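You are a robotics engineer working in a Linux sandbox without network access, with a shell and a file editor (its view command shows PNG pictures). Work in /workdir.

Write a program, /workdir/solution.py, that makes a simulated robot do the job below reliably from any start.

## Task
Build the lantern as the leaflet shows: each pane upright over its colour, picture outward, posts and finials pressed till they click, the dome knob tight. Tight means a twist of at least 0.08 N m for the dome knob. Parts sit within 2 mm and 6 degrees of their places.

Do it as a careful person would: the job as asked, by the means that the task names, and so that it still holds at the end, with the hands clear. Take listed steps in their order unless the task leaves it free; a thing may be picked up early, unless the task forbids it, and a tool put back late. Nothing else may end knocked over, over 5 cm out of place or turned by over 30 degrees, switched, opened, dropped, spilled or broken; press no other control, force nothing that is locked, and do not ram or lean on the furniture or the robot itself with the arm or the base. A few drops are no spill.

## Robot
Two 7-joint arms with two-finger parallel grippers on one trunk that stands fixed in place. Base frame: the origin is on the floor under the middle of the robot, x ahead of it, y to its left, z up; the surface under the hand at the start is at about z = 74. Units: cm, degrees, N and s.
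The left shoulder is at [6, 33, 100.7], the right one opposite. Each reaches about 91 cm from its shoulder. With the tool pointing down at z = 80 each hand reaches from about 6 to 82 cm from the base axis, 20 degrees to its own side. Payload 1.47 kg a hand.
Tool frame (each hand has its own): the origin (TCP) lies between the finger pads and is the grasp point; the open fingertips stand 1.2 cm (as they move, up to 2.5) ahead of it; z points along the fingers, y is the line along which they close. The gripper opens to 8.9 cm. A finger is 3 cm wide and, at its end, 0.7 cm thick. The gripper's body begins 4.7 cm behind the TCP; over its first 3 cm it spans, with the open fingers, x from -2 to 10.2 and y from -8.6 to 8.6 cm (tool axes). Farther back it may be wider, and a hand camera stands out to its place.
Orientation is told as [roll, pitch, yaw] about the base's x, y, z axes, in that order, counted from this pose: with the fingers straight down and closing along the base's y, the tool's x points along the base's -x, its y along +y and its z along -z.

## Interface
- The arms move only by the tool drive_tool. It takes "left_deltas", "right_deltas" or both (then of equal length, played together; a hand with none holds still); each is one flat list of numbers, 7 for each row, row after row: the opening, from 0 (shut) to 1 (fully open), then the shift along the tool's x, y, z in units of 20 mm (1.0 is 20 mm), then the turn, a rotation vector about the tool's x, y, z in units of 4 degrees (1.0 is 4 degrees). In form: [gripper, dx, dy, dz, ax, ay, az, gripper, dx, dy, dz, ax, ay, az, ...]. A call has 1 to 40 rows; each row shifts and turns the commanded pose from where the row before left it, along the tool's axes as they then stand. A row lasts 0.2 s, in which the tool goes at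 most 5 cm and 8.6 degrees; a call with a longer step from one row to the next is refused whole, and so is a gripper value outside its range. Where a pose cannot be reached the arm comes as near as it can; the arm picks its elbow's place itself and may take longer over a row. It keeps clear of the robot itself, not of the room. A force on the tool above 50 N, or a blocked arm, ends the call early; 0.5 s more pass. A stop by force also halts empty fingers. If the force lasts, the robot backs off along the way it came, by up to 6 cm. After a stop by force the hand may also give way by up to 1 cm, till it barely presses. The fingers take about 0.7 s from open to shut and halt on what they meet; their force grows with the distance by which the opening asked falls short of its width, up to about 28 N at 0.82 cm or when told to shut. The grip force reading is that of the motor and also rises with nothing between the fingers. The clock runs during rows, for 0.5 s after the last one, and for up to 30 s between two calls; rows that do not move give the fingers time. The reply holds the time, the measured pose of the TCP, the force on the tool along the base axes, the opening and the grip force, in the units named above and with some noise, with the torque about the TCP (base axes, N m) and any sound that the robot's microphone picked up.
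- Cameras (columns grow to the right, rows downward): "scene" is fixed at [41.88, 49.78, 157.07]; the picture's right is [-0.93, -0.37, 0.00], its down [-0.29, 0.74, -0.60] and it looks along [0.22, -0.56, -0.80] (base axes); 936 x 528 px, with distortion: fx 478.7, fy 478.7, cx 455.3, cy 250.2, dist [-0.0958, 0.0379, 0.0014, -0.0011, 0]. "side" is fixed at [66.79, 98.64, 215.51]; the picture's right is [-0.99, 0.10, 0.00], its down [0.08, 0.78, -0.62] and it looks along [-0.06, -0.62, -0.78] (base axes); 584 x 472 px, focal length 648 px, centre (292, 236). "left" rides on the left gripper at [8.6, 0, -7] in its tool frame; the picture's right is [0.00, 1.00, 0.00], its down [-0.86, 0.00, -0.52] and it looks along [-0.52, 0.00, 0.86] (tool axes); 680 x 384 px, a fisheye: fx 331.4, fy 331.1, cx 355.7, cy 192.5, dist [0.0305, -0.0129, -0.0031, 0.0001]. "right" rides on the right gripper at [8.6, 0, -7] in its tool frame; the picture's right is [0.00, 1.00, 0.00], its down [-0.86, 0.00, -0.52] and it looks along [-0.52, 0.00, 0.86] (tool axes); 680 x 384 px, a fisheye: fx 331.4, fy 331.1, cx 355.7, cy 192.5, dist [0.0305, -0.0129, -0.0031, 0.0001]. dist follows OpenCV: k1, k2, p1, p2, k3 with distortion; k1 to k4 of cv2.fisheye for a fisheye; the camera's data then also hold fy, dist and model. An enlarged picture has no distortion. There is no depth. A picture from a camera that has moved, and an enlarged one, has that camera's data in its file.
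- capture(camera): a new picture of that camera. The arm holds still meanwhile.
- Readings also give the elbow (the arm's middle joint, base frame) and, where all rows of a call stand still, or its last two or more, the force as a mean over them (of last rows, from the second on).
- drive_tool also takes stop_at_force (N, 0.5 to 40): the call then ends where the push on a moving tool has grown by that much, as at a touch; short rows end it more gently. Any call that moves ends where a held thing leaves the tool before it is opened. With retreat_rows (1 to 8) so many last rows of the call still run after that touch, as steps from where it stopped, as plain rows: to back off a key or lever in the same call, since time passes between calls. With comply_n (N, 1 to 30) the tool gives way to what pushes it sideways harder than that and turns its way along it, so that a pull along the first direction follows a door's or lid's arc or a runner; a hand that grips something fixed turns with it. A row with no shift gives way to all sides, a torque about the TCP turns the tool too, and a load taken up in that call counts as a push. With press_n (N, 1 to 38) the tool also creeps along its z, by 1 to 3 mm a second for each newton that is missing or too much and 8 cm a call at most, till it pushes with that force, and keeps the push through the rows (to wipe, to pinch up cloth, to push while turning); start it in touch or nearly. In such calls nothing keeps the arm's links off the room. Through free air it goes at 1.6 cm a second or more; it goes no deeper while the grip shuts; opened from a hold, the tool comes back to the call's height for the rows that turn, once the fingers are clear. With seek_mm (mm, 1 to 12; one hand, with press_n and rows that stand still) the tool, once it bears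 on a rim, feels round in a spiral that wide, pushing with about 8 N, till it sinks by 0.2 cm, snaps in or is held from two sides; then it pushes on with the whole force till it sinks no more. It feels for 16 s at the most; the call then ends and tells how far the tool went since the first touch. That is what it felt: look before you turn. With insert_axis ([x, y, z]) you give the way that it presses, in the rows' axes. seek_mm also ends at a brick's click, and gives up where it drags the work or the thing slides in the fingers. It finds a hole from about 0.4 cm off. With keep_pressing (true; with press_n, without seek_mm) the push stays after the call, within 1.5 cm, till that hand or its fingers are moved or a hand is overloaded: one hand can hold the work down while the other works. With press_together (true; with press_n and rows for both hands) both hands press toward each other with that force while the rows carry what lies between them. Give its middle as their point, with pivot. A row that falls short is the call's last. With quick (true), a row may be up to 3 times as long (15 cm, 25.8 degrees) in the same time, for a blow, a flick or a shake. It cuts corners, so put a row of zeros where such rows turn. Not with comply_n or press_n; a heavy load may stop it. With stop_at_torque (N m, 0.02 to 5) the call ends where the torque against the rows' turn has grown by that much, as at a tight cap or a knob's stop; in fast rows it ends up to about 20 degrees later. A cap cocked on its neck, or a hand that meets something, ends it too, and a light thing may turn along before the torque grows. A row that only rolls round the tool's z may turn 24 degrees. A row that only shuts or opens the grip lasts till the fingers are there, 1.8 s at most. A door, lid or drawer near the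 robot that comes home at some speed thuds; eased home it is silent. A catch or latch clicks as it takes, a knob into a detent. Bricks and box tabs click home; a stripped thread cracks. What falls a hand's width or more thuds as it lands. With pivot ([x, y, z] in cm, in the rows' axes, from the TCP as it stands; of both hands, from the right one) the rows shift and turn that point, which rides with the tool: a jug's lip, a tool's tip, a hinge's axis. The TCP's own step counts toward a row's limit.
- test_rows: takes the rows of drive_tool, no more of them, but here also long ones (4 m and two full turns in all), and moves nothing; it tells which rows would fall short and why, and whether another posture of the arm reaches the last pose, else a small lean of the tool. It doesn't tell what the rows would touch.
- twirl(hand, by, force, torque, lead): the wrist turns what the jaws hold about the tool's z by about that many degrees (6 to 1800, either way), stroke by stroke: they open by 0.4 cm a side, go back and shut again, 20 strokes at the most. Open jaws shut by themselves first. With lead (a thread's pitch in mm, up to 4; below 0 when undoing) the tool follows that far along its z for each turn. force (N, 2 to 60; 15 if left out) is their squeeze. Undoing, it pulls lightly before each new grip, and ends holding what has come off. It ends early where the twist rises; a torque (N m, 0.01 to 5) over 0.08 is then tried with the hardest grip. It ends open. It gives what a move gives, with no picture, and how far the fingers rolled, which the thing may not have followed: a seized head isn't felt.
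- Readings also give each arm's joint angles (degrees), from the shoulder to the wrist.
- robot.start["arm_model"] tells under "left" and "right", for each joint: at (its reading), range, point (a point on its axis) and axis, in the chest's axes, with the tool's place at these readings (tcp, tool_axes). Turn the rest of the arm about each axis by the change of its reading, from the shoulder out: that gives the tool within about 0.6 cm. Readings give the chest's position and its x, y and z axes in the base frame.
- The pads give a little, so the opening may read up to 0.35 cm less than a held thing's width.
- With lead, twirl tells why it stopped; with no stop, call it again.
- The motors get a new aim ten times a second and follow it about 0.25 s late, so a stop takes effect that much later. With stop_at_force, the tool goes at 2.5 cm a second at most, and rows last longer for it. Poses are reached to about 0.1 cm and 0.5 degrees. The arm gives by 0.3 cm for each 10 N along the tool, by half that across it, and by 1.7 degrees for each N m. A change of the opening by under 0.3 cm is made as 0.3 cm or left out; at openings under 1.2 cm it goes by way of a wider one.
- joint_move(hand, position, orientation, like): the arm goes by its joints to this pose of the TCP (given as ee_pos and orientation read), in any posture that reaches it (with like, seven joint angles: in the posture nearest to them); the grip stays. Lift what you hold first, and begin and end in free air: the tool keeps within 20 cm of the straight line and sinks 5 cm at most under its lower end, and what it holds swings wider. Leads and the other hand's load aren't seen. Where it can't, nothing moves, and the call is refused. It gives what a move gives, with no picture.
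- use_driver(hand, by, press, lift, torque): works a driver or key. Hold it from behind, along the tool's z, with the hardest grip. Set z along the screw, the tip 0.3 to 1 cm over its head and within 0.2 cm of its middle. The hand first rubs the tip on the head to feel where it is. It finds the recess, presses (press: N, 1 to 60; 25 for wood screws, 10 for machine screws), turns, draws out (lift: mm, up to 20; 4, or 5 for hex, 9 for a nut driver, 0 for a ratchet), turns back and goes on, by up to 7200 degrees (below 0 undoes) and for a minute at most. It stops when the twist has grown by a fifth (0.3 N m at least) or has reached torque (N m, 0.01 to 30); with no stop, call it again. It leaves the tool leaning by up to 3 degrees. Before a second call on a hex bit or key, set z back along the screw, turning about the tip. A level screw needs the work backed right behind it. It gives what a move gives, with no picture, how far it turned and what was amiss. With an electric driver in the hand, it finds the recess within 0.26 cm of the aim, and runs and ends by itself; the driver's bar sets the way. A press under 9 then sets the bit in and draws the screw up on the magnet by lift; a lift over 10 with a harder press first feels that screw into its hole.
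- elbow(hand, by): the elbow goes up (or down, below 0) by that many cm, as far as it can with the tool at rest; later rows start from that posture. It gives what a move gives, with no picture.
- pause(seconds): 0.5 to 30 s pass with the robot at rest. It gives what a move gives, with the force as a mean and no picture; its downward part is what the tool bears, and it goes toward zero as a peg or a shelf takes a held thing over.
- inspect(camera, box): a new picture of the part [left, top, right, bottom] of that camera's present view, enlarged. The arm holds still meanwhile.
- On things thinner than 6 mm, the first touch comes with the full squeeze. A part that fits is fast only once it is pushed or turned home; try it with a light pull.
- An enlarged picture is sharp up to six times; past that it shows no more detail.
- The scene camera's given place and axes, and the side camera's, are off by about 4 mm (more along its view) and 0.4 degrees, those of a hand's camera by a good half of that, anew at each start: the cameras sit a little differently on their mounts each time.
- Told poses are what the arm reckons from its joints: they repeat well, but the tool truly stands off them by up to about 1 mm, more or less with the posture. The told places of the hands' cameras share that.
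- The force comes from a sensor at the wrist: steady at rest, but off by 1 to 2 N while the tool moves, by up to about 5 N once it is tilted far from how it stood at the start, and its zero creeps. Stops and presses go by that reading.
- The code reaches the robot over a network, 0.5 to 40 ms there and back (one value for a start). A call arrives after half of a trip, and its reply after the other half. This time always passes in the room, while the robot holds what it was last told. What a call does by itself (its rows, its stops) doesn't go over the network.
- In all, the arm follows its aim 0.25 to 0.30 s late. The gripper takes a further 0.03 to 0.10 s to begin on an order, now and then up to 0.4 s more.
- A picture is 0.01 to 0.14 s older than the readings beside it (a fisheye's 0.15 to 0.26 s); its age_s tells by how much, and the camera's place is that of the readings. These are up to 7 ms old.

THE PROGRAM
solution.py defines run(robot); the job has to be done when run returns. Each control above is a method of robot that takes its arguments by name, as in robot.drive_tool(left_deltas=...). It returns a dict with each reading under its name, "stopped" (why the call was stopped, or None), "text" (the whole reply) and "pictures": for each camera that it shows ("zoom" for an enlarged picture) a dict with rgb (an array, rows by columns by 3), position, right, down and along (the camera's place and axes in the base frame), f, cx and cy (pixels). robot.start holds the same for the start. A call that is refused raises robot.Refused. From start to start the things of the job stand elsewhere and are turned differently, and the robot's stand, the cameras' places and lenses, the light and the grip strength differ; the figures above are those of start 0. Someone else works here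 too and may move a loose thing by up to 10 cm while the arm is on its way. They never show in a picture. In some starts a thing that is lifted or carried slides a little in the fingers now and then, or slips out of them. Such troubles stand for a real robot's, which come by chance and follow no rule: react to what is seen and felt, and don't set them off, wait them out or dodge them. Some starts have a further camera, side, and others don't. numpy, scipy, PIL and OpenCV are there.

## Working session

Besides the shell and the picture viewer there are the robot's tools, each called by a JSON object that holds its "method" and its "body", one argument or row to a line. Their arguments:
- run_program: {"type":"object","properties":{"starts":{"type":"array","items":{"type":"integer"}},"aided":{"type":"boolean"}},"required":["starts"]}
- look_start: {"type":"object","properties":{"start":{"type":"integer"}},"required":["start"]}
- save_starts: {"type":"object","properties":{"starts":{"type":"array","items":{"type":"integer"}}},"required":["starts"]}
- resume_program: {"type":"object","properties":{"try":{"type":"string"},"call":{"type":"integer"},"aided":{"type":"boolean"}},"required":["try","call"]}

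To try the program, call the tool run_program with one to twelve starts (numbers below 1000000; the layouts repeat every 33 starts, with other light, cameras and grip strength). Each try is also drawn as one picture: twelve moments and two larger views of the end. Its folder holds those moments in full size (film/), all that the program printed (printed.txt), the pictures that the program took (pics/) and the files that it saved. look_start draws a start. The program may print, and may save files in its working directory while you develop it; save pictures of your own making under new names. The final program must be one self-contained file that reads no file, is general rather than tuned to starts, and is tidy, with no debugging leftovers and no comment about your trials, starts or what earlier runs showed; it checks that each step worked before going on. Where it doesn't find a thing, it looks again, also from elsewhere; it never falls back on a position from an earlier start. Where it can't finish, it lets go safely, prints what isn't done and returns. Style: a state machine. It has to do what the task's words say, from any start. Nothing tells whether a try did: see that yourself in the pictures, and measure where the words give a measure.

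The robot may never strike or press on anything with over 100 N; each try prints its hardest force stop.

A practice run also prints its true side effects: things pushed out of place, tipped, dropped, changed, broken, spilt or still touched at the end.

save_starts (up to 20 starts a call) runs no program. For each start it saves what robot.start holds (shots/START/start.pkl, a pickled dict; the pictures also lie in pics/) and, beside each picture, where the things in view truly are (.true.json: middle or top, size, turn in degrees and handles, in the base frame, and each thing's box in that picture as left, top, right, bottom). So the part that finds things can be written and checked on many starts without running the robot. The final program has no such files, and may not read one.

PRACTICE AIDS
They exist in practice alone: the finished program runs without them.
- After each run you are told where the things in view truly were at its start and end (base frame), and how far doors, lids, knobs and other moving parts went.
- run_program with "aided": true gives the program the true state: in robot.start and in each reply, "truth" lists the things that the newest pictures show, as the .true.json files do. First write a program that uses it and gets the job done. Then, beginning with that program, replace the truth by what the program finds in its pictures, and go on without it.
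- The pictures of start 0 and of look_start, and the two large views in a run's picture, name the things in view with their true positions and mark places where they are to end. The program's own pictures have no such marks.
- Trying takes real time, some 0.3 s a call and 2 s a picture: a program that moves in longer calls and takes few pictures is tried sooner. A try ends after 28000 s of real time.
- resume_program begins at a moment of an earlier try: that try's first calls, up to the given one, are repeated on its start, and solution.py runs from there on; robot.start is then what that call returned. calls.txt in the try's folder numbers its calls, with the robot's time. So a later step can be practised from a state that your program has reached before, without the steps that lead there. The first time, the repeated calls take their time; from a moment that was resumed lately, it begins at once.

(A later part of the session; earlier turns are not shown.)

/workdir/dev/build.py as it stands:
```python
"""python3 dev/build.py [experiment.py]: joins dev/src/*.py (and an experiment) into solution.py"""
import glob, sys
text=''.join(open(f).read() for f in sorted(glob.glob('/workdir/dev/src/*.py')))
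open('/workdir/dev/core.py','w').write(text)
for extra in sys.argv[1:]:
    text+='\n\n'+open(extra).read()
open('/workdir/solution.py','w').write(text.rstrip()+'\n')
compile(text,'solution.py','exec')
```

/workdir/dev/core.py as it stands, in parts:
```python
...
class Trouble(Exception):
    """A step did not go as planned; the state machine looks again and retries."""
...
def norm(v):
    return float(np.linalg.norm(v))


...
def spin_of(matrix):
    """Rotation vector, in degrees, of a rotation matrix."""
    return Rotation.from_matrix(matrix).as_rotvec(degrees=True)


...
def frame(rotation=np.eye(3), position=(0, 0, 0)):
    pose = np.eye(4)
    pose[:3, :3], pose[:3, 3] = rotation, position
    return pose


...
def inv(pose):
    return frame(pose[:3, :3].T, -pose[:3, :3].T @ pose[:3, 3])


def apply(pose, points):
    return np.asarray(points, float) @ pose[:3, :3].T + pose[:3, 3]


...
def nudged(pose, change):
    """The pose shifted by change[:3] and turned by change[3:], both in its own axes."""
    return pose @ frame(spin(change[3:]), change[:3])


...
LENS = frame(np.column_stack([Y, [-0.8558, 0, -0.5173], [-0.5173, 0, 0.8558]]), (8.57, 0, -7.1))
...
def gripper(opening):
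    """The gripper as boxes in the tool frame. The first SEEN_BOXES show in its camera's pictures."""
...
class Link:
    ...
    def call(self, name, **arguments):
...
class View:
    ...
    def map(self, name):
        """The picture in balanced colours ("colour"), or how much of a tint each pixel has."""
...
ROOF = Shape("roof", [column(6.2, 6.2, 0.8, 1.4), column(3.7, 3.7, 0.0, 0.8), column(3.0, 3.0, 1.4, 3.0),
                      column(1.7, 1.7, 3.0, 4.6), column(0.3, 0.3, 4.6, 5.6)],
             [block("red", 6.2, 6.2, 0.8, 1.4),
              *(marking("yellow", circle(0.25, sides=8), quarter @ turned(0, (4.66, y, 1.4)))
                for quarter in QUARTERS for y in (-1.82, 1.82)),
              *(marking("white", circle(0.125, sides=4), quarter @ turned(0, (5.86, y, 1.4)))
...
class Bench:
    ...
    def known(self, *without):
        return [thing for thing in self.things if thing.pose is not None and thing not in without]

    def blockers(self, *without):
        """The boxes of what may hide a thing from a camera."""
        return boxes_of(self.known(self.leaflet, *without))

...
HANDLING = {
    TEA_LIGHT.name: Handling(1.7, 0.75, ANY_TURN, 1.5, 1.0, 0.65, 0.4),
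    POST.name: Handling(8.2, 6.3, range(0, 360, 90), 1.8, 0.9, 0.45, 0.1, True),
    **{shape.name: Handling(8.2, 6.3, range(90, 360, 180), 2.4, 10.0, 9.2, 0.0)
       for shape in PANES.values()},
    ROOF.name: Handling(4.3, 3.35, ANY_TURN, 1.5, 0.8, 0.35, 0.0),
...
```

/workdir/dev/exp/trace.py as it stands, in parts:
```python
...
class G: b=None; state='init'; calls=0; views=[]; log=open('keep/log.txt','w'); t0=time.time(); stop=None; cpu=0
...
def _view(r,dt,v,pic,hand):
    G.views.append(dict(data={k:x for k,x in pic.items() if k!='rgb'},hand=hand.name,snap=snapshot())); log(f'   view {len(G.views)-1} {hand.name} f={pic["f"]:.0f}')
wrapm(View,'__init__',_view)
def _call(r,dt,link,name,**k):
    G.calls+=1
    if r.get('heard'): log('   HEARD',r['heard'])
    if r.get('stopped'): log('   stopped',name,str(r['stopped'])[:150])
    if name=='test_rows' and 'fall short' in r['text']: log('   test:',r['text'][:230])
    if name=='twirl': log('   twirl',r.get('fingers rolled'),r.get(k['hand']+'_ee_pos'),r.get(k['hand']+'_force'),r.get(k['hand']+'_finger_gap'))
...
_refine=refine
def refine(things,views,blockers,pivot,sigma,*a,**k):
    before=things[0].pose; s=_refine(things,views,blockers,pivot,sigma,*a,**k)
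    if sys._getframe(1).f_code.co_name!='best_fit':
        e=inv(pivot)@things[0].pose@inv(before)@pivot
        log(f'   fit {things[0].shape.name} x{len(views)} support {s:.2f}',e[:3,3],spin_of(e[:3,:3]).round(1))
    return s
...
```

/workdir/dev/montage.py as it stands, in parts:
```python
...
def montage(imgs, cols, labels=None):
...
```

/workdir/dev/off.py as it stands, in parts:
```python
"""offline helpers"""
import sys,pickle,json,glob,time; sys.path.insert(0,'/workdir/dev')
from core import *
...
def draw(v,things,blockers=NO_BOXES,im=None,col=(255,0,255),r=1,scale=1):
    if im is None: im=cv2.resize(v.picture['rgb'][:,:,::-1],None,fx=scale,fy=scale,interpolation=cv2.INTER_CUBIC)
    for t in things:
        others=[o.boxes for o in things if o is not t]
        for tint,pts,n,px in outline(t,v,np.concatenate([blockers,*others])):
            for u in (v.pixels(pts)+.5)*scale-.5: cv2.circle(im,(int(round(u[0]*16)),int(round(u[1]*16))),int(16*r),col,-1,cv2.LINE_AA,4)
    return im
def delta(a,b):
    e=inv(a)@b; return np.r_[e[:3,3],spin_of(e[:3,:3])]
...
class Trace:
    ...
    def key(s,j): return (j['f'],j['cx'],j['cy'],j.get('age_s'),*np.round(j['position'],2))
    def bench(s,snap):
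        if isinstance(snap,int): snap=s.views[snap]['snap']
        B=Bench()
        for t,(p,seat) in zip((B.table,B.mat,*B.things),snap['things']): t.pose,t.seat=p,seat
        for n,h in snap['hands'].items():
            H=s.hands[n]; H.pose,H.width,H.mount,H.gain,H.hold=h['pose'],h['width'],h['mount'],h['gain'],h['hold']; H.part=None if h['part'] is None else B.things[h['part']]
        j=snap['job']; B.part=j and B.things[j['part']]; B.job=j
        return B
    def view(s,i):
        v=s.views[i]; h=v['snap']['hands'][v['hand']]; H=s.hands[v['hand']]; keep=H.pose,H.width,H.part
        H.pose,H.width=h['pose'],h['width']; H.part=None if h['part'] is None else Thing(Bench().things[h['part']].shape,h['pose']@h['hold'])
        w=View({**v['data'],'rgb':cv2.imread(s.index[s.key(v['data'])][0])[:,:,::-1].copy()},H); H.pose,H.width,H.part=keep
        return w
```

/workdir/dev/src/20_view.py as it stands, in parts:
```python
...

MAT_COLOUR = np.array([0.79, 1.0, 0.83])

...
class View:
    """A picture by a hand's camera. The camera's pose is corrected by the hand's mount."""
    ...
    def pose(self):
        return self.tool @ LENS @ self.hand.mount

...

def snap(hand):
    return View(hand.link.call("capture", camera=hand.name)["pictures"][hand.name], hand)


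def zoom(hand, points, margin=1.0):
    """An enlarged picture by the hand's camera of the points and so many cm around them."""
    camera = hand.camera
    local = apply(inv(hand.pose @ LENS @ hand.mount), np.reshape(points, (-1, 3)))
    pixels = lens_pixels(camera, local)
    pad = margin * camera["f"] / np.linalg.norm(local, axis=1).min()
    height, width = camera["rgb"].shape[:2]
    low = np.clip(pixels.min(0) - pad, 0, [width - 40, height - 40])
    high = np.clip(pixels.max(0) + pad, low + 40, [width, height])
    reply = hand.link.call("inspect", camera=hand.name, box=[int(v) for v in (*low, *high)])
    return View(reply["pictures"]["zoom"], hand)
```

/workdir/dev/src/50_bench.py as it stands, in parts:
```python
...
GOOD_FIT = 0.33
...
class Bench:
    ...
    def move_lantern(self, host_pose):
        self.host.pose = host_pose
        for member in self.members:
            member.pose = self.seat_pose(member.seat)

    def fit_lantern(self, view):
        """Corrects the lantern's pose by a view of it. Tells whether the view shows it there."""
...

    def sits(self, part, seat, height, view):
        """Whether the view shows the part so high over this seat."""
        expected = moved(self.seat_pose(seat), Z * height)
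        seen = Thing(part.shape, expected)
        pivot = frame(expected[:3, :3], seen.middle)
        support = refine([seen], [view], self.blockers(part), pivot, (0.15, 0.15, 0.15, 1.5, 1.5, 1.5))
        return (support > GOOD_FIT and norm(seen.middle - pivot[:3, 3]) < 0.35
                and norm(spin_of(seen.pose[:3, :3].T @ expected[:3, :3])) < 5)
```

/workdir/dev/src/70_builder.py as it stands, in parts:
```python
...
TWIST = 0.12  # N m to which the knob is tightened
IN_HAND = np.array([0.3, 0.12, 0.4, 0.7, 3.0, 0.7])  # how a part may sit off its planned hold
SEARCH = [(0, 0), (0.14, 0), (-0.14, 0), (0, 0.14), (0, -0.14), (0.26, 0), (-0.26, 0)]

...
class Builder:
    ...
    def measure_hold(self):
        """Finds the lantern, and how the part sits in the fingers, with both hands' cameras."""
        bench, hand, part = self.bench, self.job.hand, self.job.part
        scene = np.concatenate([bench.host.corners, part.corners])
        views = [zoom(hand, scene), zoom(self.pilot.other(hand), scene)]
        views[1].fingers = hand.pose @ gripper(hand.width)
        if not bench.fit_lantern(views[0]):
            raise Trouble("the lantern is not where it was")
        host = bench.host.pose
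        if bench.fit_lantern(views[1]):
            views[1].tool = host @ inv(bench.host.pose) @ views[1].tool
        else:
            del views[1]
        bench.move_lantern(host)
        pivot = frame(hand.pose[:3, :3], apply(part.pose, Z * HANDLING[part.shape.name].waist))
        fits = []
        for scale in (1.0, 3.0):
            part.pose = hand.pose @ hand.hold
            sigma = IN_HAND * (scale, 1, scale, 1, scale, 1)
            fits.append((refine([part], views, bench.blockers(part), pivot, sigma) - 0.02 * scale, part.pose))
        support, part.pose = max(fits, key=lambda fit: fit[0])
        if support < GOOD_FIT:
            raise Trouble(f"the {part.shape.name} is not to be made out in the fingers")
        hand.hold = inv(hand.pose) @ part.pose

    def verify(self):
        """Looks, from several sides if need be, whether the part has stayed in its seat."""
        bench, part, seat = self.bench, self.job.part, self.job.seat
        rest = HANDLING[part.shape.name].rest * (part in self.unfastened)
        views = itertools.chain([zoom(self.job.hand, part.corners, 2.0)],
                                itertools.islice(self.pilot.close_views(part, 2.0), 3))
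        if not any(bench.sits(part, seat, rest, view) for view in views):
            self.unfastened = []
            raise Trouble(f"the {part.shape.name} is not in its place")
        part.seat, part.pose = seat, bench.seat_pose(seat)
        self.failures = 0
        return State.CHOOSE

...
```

View /workdir/runs/022_start200/film.png

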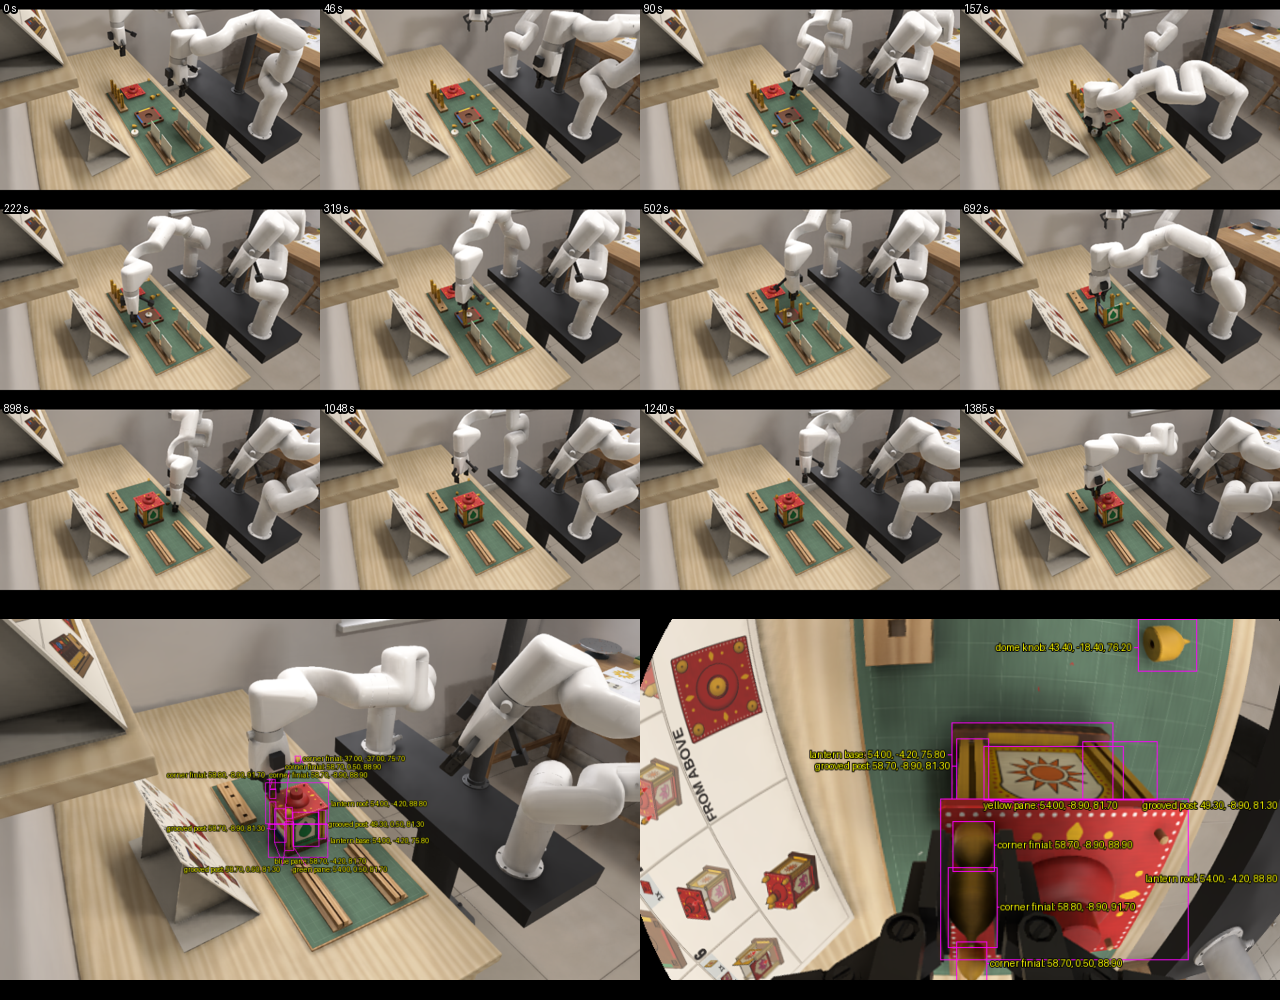

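```bash
cd /workdir && grep -n "view" runs/022_start200/keep/log.txt | awk '$3>=950 && $3<=1116' ; cat > /tmp/b.py <<'E'
import sys; sys.path.insert(0,'/workdir/dev')
from off import *
T=Trace(sys.argv[1]); ims=[]
for i in map(int,sys.argv[2:]):
    B=T.bench(i); v=T.view(i)
    th=[t for t in B.known() if t.shape.edges and (t is B.host or t is B.part or t in B.finials or (t in B.posts and B.host is B.base))]
    im=draw(v,th,B.blockers(*th),r=1); cv2.putText(im,f'{i} {T.views[i]["snap"]["state"]}',(5,20),0,0.7,(0,255,255),2); ims.append(im)
cv2.imwrite('view/a.png',montage(ims,3))
E
cat dev/montage.py
```

```text
322: 606  953.1    view 69 right f=527
323: 607  953.1    view 70 left f=1932
332: 627  978.3    view 71 right f=1653
337: 630  983.5    view 72 right f=674
343: 646 1004.6    view 73 right f=1132
345: 649 1009.5    view 74 right f=1156
349: 653 1014.0    view 75 right f=1845
358: 672 1048.5    view 76 right f=1119
360: 675 1053.5    view 77 right f=1113
364: 679 1060.5    view 78 right f=1927
369: 688 1076.8    view 79 right f=531
370: 689 1076.8    view 80 left f=1919
379: 707 1099.2    view 81 right f=1628
382: 710 1102.9    view 82 right f=2177
385: 713 1108.4    view 83 right f=2342
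388: 716 1115.7    view 84 right f=2203
import sys, cv2, numpy as np
def montage(imgs, cols, labels=None):
    h=max(i.shape[0] for i in imgs); w=max(i.shape[1] for i in imgs)
    rows=(len(imgs)+cols-1)//cols
    out=np.zeros((rows*h,cols*w,3),np.uint8)
    for k,i in enumerate(imgs):
        r,c=divmod(k,cols)
        out[r*h:r*h+i.shape[0],c*w:c*w+i.shape[1]]=i
        if labels: cv2.putText(out,str(labels[k]),(c*w+4,r*h+18),0,0.6,(0,255,255),2)
    return out
if __name__=='__main__':
    out=sys.argv[1]; cols=int(sys.argv[2]); sc=float(sys.argv[3])
    ims=[cv2.resize(cv2.imread(p),None,fx=sc,fy=sc,interpolation=cv2.INTER_AREA if sc<1 else cv2.INTER_CUBIC) for p in sys.argv[4:]]
    cv2.imwrite(out,montage(ims,cols,[p.split('/')[-1][:-4] for p in sys.argv[4:]]))
```

```bash
cd /workdir && python3 /tmp/b.py runs/022_start200 70 79 80 81 82 83
```

```text
(no output)
```

View /workdir/view/a.png

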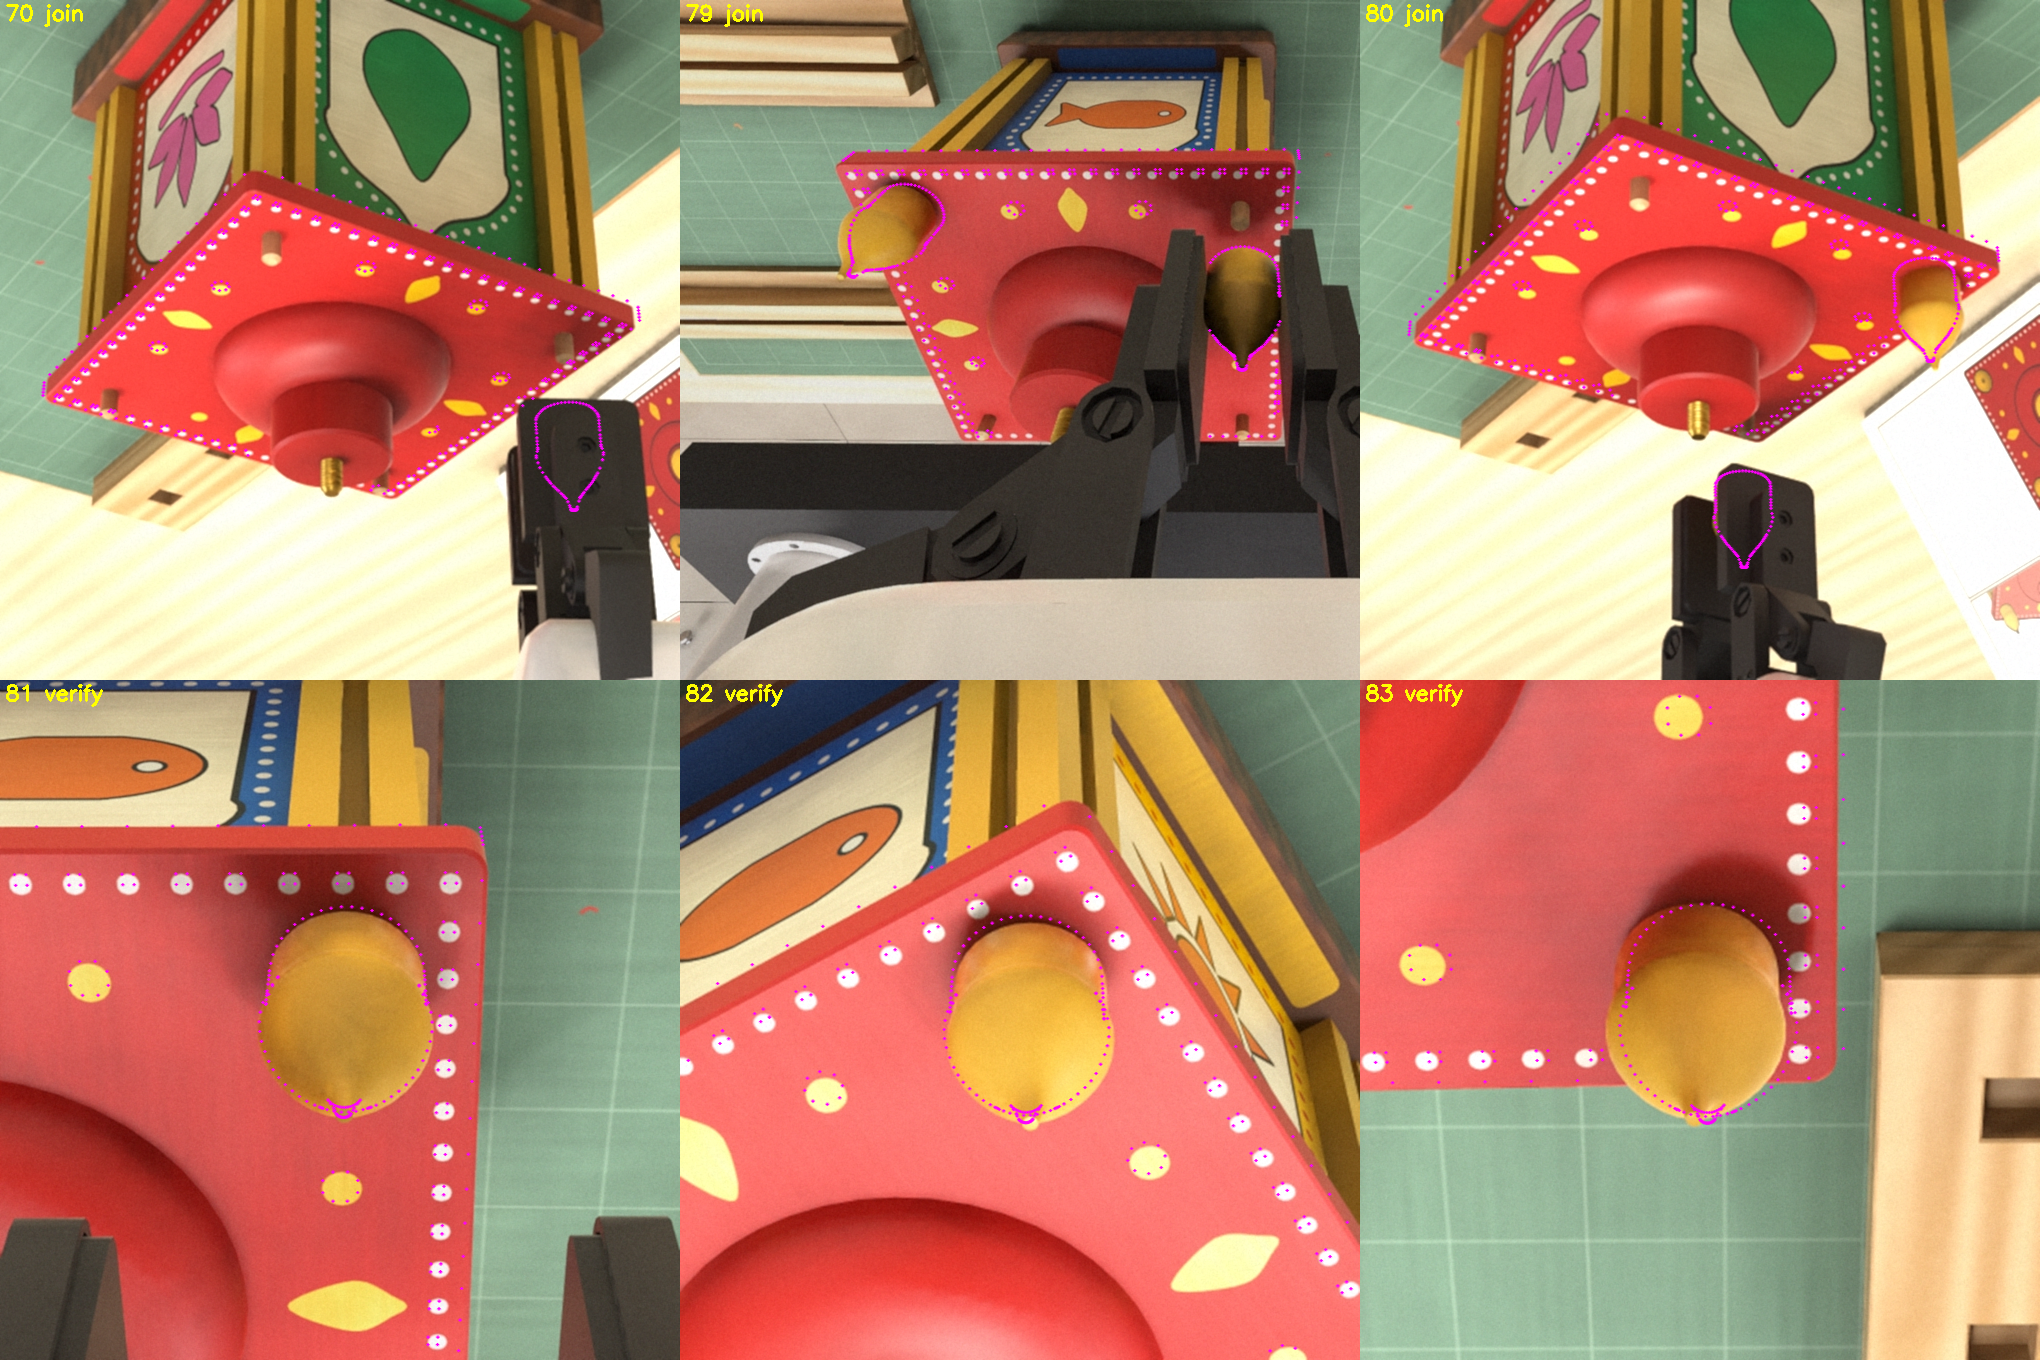

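```bash
cd /workdir && python3 - <<'E'
p='dev/src/70_builder.py'; s=open(p).read()
a=s.index("        views[1].fingers = hand.pose"); b=s.index("    def verify(self)")
s=s[:a]+'''        views[1].fingers = hand.pose @ gripper(hand.width)
        bench.fit_held(part, HANDLING[part.shape.name].waist, *views)
        hand.hold = inv(hand.pose) @ part.pose

'''+s[b:]
s=s.replace('''IN_HAND = np.array([0.3, 0.12, 0.4, 0.7, 3.0, 0.7])  # how a part may sit off its planned hold
''','')
open(p,'w').write(s)
p='dev/src/50_bench.py'; s=open(p).read()
s=s.replace('''    def sits(self''','''    def fit_held(self, part, waist, own, other):
        """Finds the lantern, and the part in the fingers over it, in views by both hands."""
        if not self.fit_lantern(own):
            raise Trouble("the lantern is not where it was")
        host, views = self.host.pose, [own]
        if self.fit_lantern(other):
            other.tool = host @ inv(self.host.pose) @ other.tool
            views.append(other)
        self.move_lantern(host)
        start, fits = part.pose, []
        pivot = frame(own.tool[:3, :3], apply(start, Z * waist))
        for slide in (1.0, 3.0):
            part.pose, sigma = start, (0.3 * slide, 0.12, 0.4 * slide, 0.7, 3.0 * slide, 0.7)
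            support = refine([part], views, self.blockers(part), pivot, sigma)
            fits.append((support - 0.02 * slide, part.pose))
        support, part.pose = max(fits, key=lambda fit: fit[0])
        if support < GOOD_FIT:
            raise Trouble(f"the {part.shape.name} is not to be made out in the fingers")

    def sits(self''')
open(p,'w').write(s)

p='dev/src/20_view.py'; s=open(p).read()
old=s[s.index("    reply = hand.link.call(\"inspect\""):]
s=s.replace(old,'''    reply = hand.link.call("inspect", camera=hand.name, box=[int(v) for v in (*low, *high)])
    return View(reduced(reply["pictures"]["zoom"], FINEST * local[:, 2].mean()), hand)
''')
s=s.replace('''def snap(hand):''','''def reduced(picture, focal):
    """The picture scaled down to this focal length, if its own is longer."""
    scale = min(1.0, focal / picture["f"])
    rgb = cv2.resize(picture["rgb"], None, fx=scale, fy=scale, interpolation=cv2.INTER_AREA)
    return {"rgb": rgb, "f": picture["f"] * scale,
            **{key: (picture[key] + 0.5) * scale - 0.5 for key in ("cx", "cy")}}


def snap(hand):''')
s=s.replace('''MAT_COLOUR = ''','''FINEST = 36  # pixels per cm; the models are no truer than that
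MAT_COLOUR = ''')
open(p,'w').write(s)

p='dev/exp/trace.py'; s=open(p).read()
s=s.replace('''    G.views.append(dict(data={k:x for k,x in pic.items() if k!='rgb'},hand''','''    G.views.append(dict(data={k:x for k,x in G.pic.items() if k!='rgb'},focal=pic['f'],hand''')
s=s.replace('''    G.calls+=1
''','''    G.calls+=1
    if name in('capture','inspect'): G.pic=r['pictures']['zoom' if name=='inspect' else k['camera']]
''')
open(p,'w').write(s)
p='dev/off.py'; s=open(p).read()
s=s.replace('''        w=View({**v['data'],'rgb':cv2.imread(s.index[s.key(v['data'])][0])[:,:,::-1].copy()},H); H.pose''','''        pic={**v['data'],'rgb':cv2.imread(s.index[s.key(v['data'])][0])[:,:,::-1].copy()}
        if 'model' not in pic:
            j=v['snap']['job']; focal=v.get('focal') or FINEST*norm(apply(h['pose'],LENS[:3,3])-apply(v['snap']['things'][2+j['part']][0],(0,0,1))) if j else 1e9
            pic=reduced(pic,focal)
        w=View(pic,H); H.pose''')
s+='''
def spy(out):
    """records the supports of refine calls"""
    import core
    if not hasattr(core,'_refine'): core._refine=core.refine
    def r(things,views,*a,**k):
        x=core._refine(things,views,*a,**k); out.append((things[0].shape.name,len(views),round(x,2))); return x
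    core.refine=r
def joins(T): return [i for i,v in enumerate(T.views[:-1]) if v['snap']['state']=='join' and v['hand']==v['snap']['job']['hand'] and T.views[i+1]['hand']!=v['hand']]
def replay_join(T,i):
    B=T.bench(i); own,other=T.view(i),T.view(i+1); h=own.hand; other.fingers=h.pose@gripper(h.width); before=B.part.pose; out=[]; spy(out)
    try: B.fit_held(B.part,HANDLING[B.part.shape.name].waist,own,other)
    except Trouble as e: out.append(str(e))
    return B,own,other,before,out
def fitsize(im,n=680): return cv2.resize(im,(n,int(n*im.shape[0]/im.shape[1])))
def overlay(v,th,B,n=680,r=1):
    return draw(v,th,B.blockers(*th),r=r,scale=n/v.picture['rgb'].shape[1])
'''
open(p,'w').write(s)
E
python3 dev/build.py; cat > /tmp/c.py <<'E'
import sys; sys.path.insert(0,'/workdir/dev')
from off import *
T=Trace(sys.argv[1]); ims=[]; show=list(map(int,sys.argv[2:]))
for i in joins(T):
    B,own,other,before,out=replay_join(T,i)
    e=inv(own.tool)@B.part.pose; e0=inv(own.tool)@before
    print(i,B.part.shape.name,out,(e[:3,3]-e0[:3,3]).round(2),spin_of(e[:3,:3]@e0[:3,:3].T).round(1))
    if i in show: ims+=[overlay(v,[B.part,B.host],B) for v in (own,other)]
if ims: cv2.imwrite('view/a.png',montage(ims[::2]+ims[1::2],len(ims)//2))
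E
python3 /tmp/c.py runs/022_start200
```

```text
17 tea light [('base', 1, 0.84), ('base', 1, 0.9), ('tea light', 2, 0.39), ('tea light', 2, 0.4)] [ 0.05  0.04 -0.06] [ 0.   0.9 -0. ]
24 post [('base', 1, 0.83), ('base', 1, 0.84), ('post', 2, 0.81), ('post', 2, 0.81)] [-0.01 -0.03  0.02] [-0.1 -0.5 -0.4]
29 post [('base', 1, 0.88), ('base', 1, 0.89), ('post', 2, 0.81), ('post', 2, 0.81)] [ 0.09  0.01 -0.01] [-0.3 -0.4 -0.1]
34 post [('base', 1, 0.91), ('base', 1, 0.89), ('post', 2, 0.79), ('post', 2, 0.79)] [ 0.09 -0.05 -0.07] [ 0.   0.  -0.2]
39 post [('base', 1, 0.86), ('base', 1, 0.87), ('post', 2, 0.81), ('post', 2, 0.81)] [ 0.11  0.01 -0.12] [-0.1 -0.2 -0.1]
44 green pane [('base', 1, 0.85), ('base', 1, 0.87), ('green pane', 2, 0.45), ('green pane', 2, 0.45)] [ 0.15  0.01 -0.14] [-0.4  0.1  0.3]
48 blue pane [('base', 1, 0.75), ('base', 1, 0.87), ('blue pane', 2, 0.41), ('blue pane', 2, 0.41)] [ 0.05 -0.08 -0.25] [-0.  -0.8  0.6]
52 red pane [('base', 1, 0.86), ('base', 1, 0.86), ('red pane', 2, 0.55), ('red pane', 2, 0.55)] [ 0.38  0.02 -0.24] [-0.4  0.8 -0. ]
56 yellow pane [('base', 1, 0.79), ('base', 1, 0.82), ('yellow pane', 2, 0.54), ('yellow pane', 2, 0.54)] [ 0.19  0.07 -0.22] [-0.2 -0.  -0.7]
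60 roof [('base', 1, 0.81), ('base', 1, 0.82), ('roof', 2, 0.44), ('roof', 2, 0.44)] [ 0.   -0.06 -0.13] [ 0.3 -0.9  0. ]
69 finial [('roof', 1, 0.82), ('roof', 1, 0.7), ('finial', 2, 0.79), ('finial', 2, 0.8)] [-0.11 -0.01  0.09] [-0.4 -2.4 -0. ]
79 finial [('roof', 1, 0.76), ('roof', 1, 0.15), ('finial', 1, 0.79), ('finial', 1, 0.79)] [ 0.    0.02 -0.01] [-0.5 -0.6  0. ]
103 finial [('roof', 1, 0.82), ('roof', 1, 0.74), ('finial', 2, 0.67), ('finial', 2, 0.67)] [-0.07 -0.09  0.05] [0.5 0.  0. ]
```

```bash
cd /workdir && python3 /tmp/c.py runs/022_start200 17 48 60 >/dev/null
```

```text
(no output)
```

View /workdir/view/a.png

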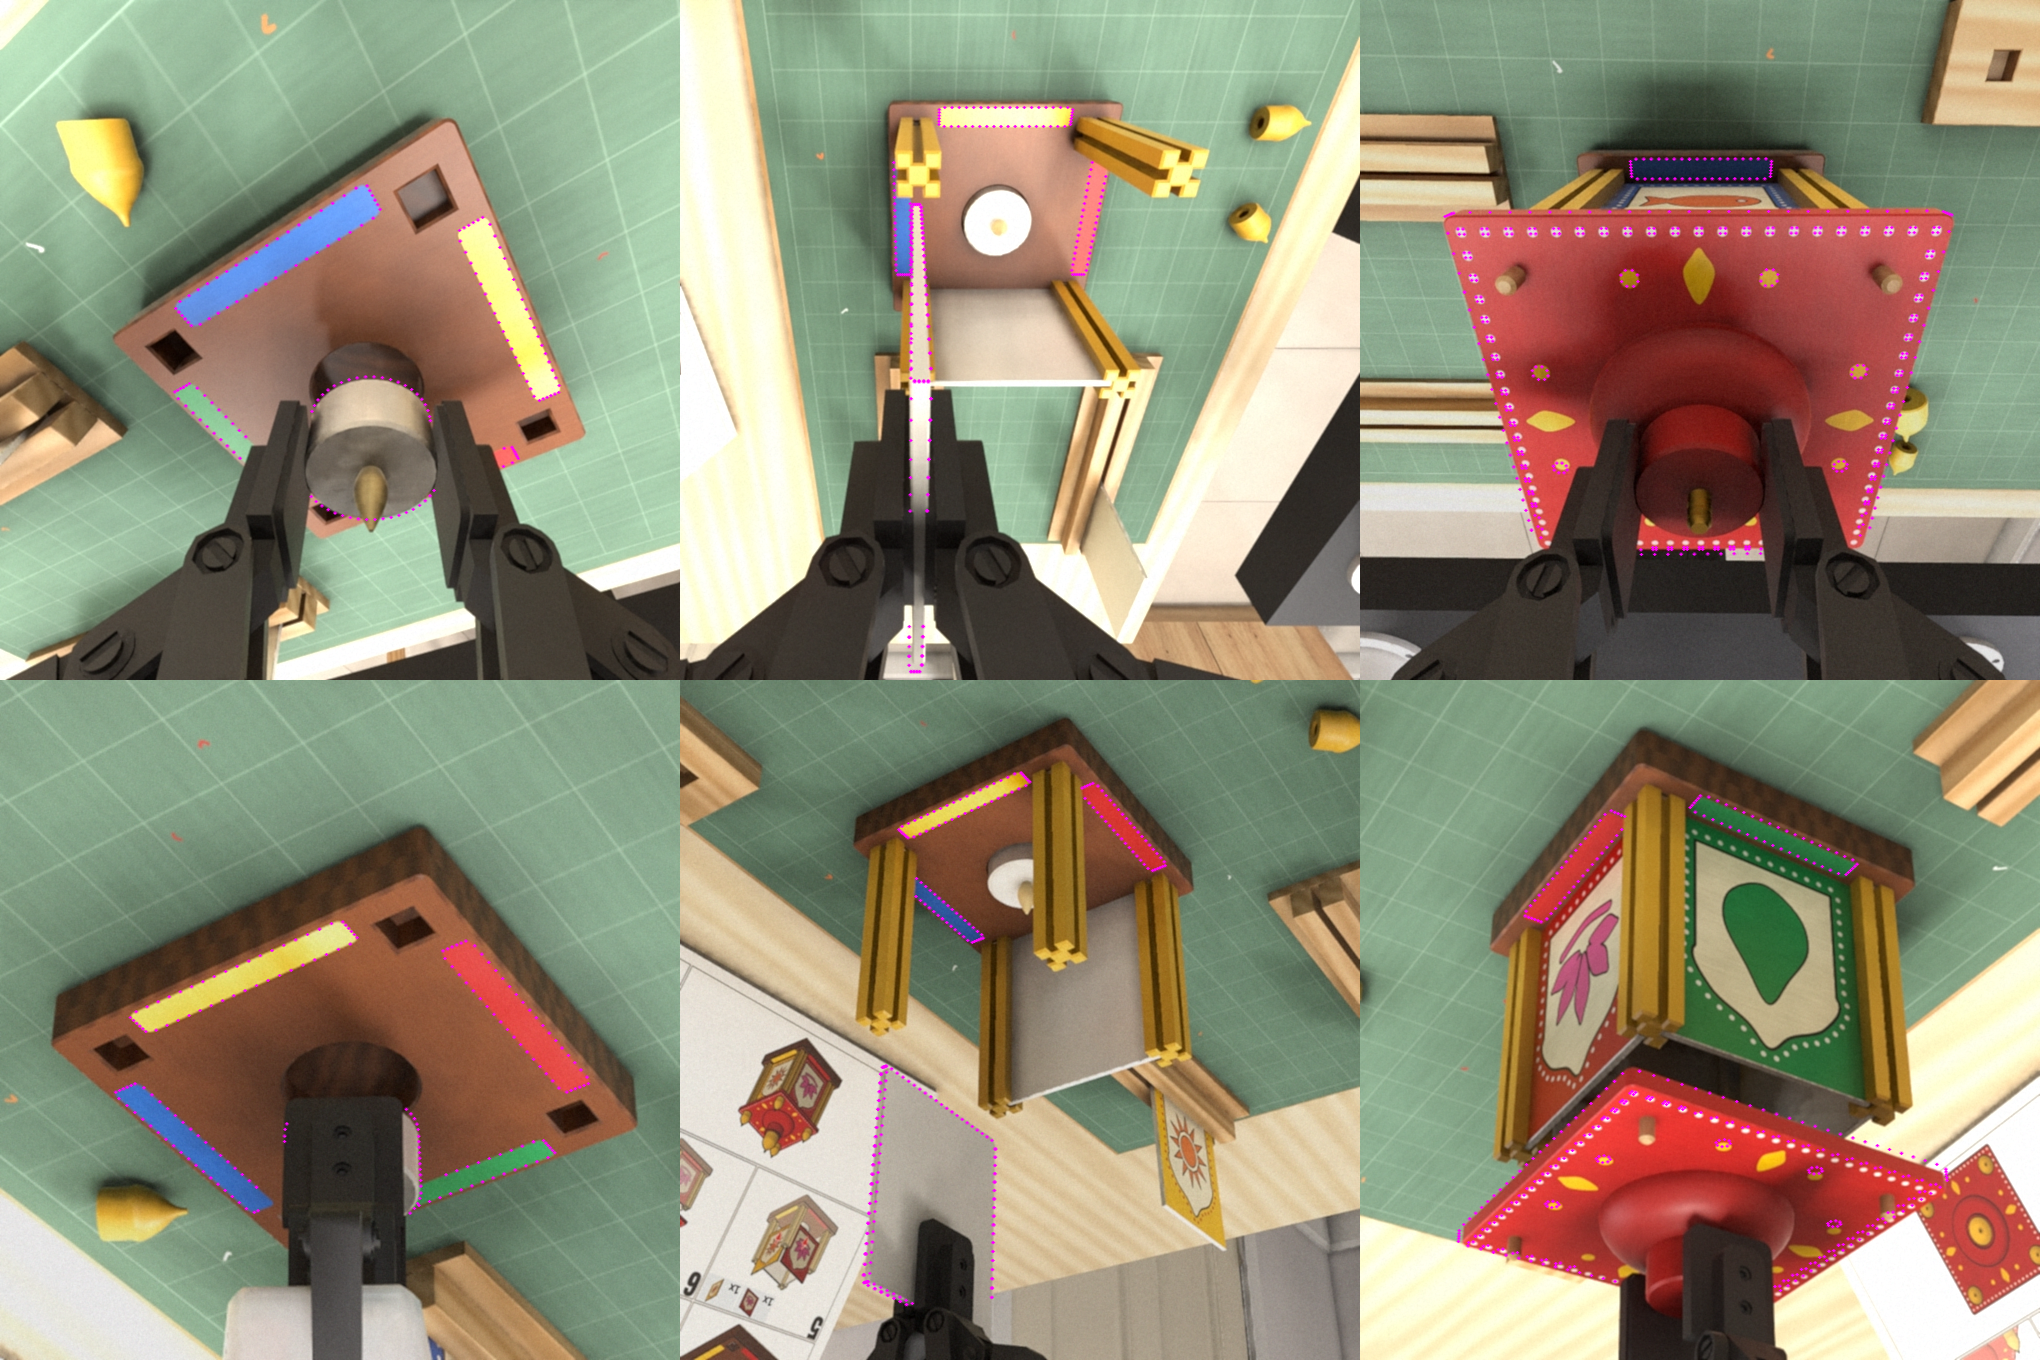

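```bash
cd /workdir && cat > /tmp/d.py <<'E'
import sys; sys.path.insert(0,'/workdir/dev')
from off import *
import core
T=Trace('runs/022_start200')
full=list(ROOF.edges)
variants={'all':full,'nodots':full[:9],'third':full[:9]+full[9::3]}
for name,ed in variants.items():
    ROOF.edges=ed; print('==',name)
    for i in (60,61):
        B=T.bench(i); v=T.view(i); h=T.hands['right']
        if i==61: v.fingers=h.pose@gripper(h.width)
        p0=B.roof.pose; s=refine([B.roof],[v],B.blockers(B.roof),p0,(.3,.3,.3,2,2,2)); print(i,round(s,2),delta(p0,B.roof.pose).round(2))
    B,own,other,before,out=replay_join(T,60); print(out,delta(before,B.part.pose).round(2))
    rng=np.random.default_rng(0)
    for i in (69,70,72,79,80,103,104):
        res=[]; v=T.view(i)
        for k in range(12):
            B=T.bench(i); h=T.hands['right']
            if v.hand.name=='left': v.fingers=h.pose@gripper(h.width)
            p0=B.roof.pose; B.move_lantern(nudged(p0,rng.normal(size=6)*(.3,.3,0,0,0,1)))
            out=[]; spy(out); B.fit_lantern(v); res.append([out[0][2],*delta(p0,B.roof.pose)])
        res=np.array(res); best=res[:,0].max(); good=res[:,0]>best-0.1
        print(i,best,good.sum(),res[good,1:].mean(0).round(2),res[good,1:].std(0).round(2))
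E
python3 /tmp/d.py
```

```text
== all
60 0.83 [ 0.06 -0.01  0.03 -0.19 -0.05 -0.04]
61 0.59 [-0.3  -0.26 -0.02 -0.41 -0.12 -0.02]
[('base', 1, 0.81), ('base', 1, 0.82), ('roof', 2, 0.44), ('roof', 2, 0.44)] [ 0.06 -0.    0.13  0.9  -0.3  -0.02]
69 0.82 9 [ 0.02  0.12 -0.05 -0.26 -0.06 -0.04] [0.   0.   0.   0.01 0.01 0.01]
70 0.7 12 [-0.35 -0.19 -0.12 -0.16  0.03  0.03] [0.02 0.01 0.01 0.01 0.02 0.01]
72 0.83 10 [-0.11 -0.05 -0.13 -0.06  0.21  0.15] [0.   0.   0.   0.   0.01 0.  ]
79 0.76 11 [ 0.15 -0.01  0.15 -0.07  0.07 -0.14] [0.   0.   0.   0.01 0.01 0.01]
80 0.81 10 [-0.03 -0.13  0.16  0.48 -0.08 -0.52] [0.01 0.01 0.01 0.02 0.01 0.02]
103 0.82 11 [ 0.1  -0.04 -0.01 -0.02 -0.24  0.03] [0.   0.   0.   0.01 0.01 0.01]
104 0.75 11 [-0.32 -0.26 -0.09  0.01 -0.05  0.09] [0.02 0.01 0.01 0.01 0.01 0.01]
== nodots
60 0.79 [ 0.06  0.02  0.04 -0.3  -0.1  -0.  ]
61 0.7 [-0.26 -0.25 -0.01 -0.64  0.06  0.05]
[('base', 1, 0.81), ('base', 1, 0.82), ('roof', 2, 0.63), ('roof', 2, 0.63)] [ 0.05 -0.13  0.2  -0.51 -0.22  0.06]
69 0.84 12 [ 0.04  0.09 -0.02  0.01  0.16 -0.04] [0.   0.   0.   0.01 0.02 0.01]
70 0.71 12 [-0.22 -0.1  -0.04 -0.17  0.22 -0.11] [0.06 0.04 0.04 0.05 0.03 0.03]
72 0.81 12 [-0.06 -0.05 -0.08 -0.06  0.13  0.16] [0. 0. 0. 0. 0. 0.]
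79 0.85 12 [ 0.13 -0.03  0.17  0.15  0.08  0.  ] [0.   0.   0.   0.01 0.01 0.01]
80 0.75 12 [-0.06 -0.14  0.14  0.36  0.13 -0.58] [0.01 0.01 0.01 0.01 0.   0.01]
103 0.86 12 [ 0.07 -0.06  0.02  0.12 -0.37 -0.02] [0.   0.   0.   0.01 0.01 0.01]
104 0.69 12 [-0.15 -0.15  0.02  0.05  0.1  -0.07] [0.04 0.03 0.03 0.05 0.02 0.03]
== third
60 0.81 [ 0.06 -0.01  0.03 -0.18 -0.05 -0.04]
61 0.62 [-0.29 -0.26 -0.02 -0.52 -0.05  0.07]
[('base', 1, 0.81), ('base', 1, 0.82), ('roof', 2, 0.52), ('roof', 2, 0.52)] [ 0.04 -0.12  0.19 -0.42 -0.26  0.05]
69 0.8 12 [ 0.02  0.11 -0.04 -0.2  -0.04 -0.06] [0.   0.   0.   0.   0.01 0.  ]
70 0.67 12 [-0.3  -0.16 -0.1  -0.15  0.08  0.01] [0.02 0.01 0.02 0.02 0.02 0.01]
72 0.81 12 [-0.09 -0.05 -0.12 -0.05  0.17  0.15] [0.   0.   0.   0.   0.01 0.  ]
79 0.8 12 [ 0.14 -0.02  0.16  0.02  0.09 -0.06] [0.   0.   0.   0.01 0.01 0.01]
80 0.78 12 [-0.03 -0.13  0.16  0.45 -0.04 -0.53] [0.01 0.01 0.01 0.01 0.01 0.  ]
103 0.83 12 [ 0.09 -0.05  0.    0.   -0.3   0.  ] [0.   0.   0.   0.01 0.01 0.01]
104 0.7 12 [-0.28 -0.23 -0.07  0.02 -0.02  0.07] [0.02 0.01 0.01 0.02 0.02 0.01]
```

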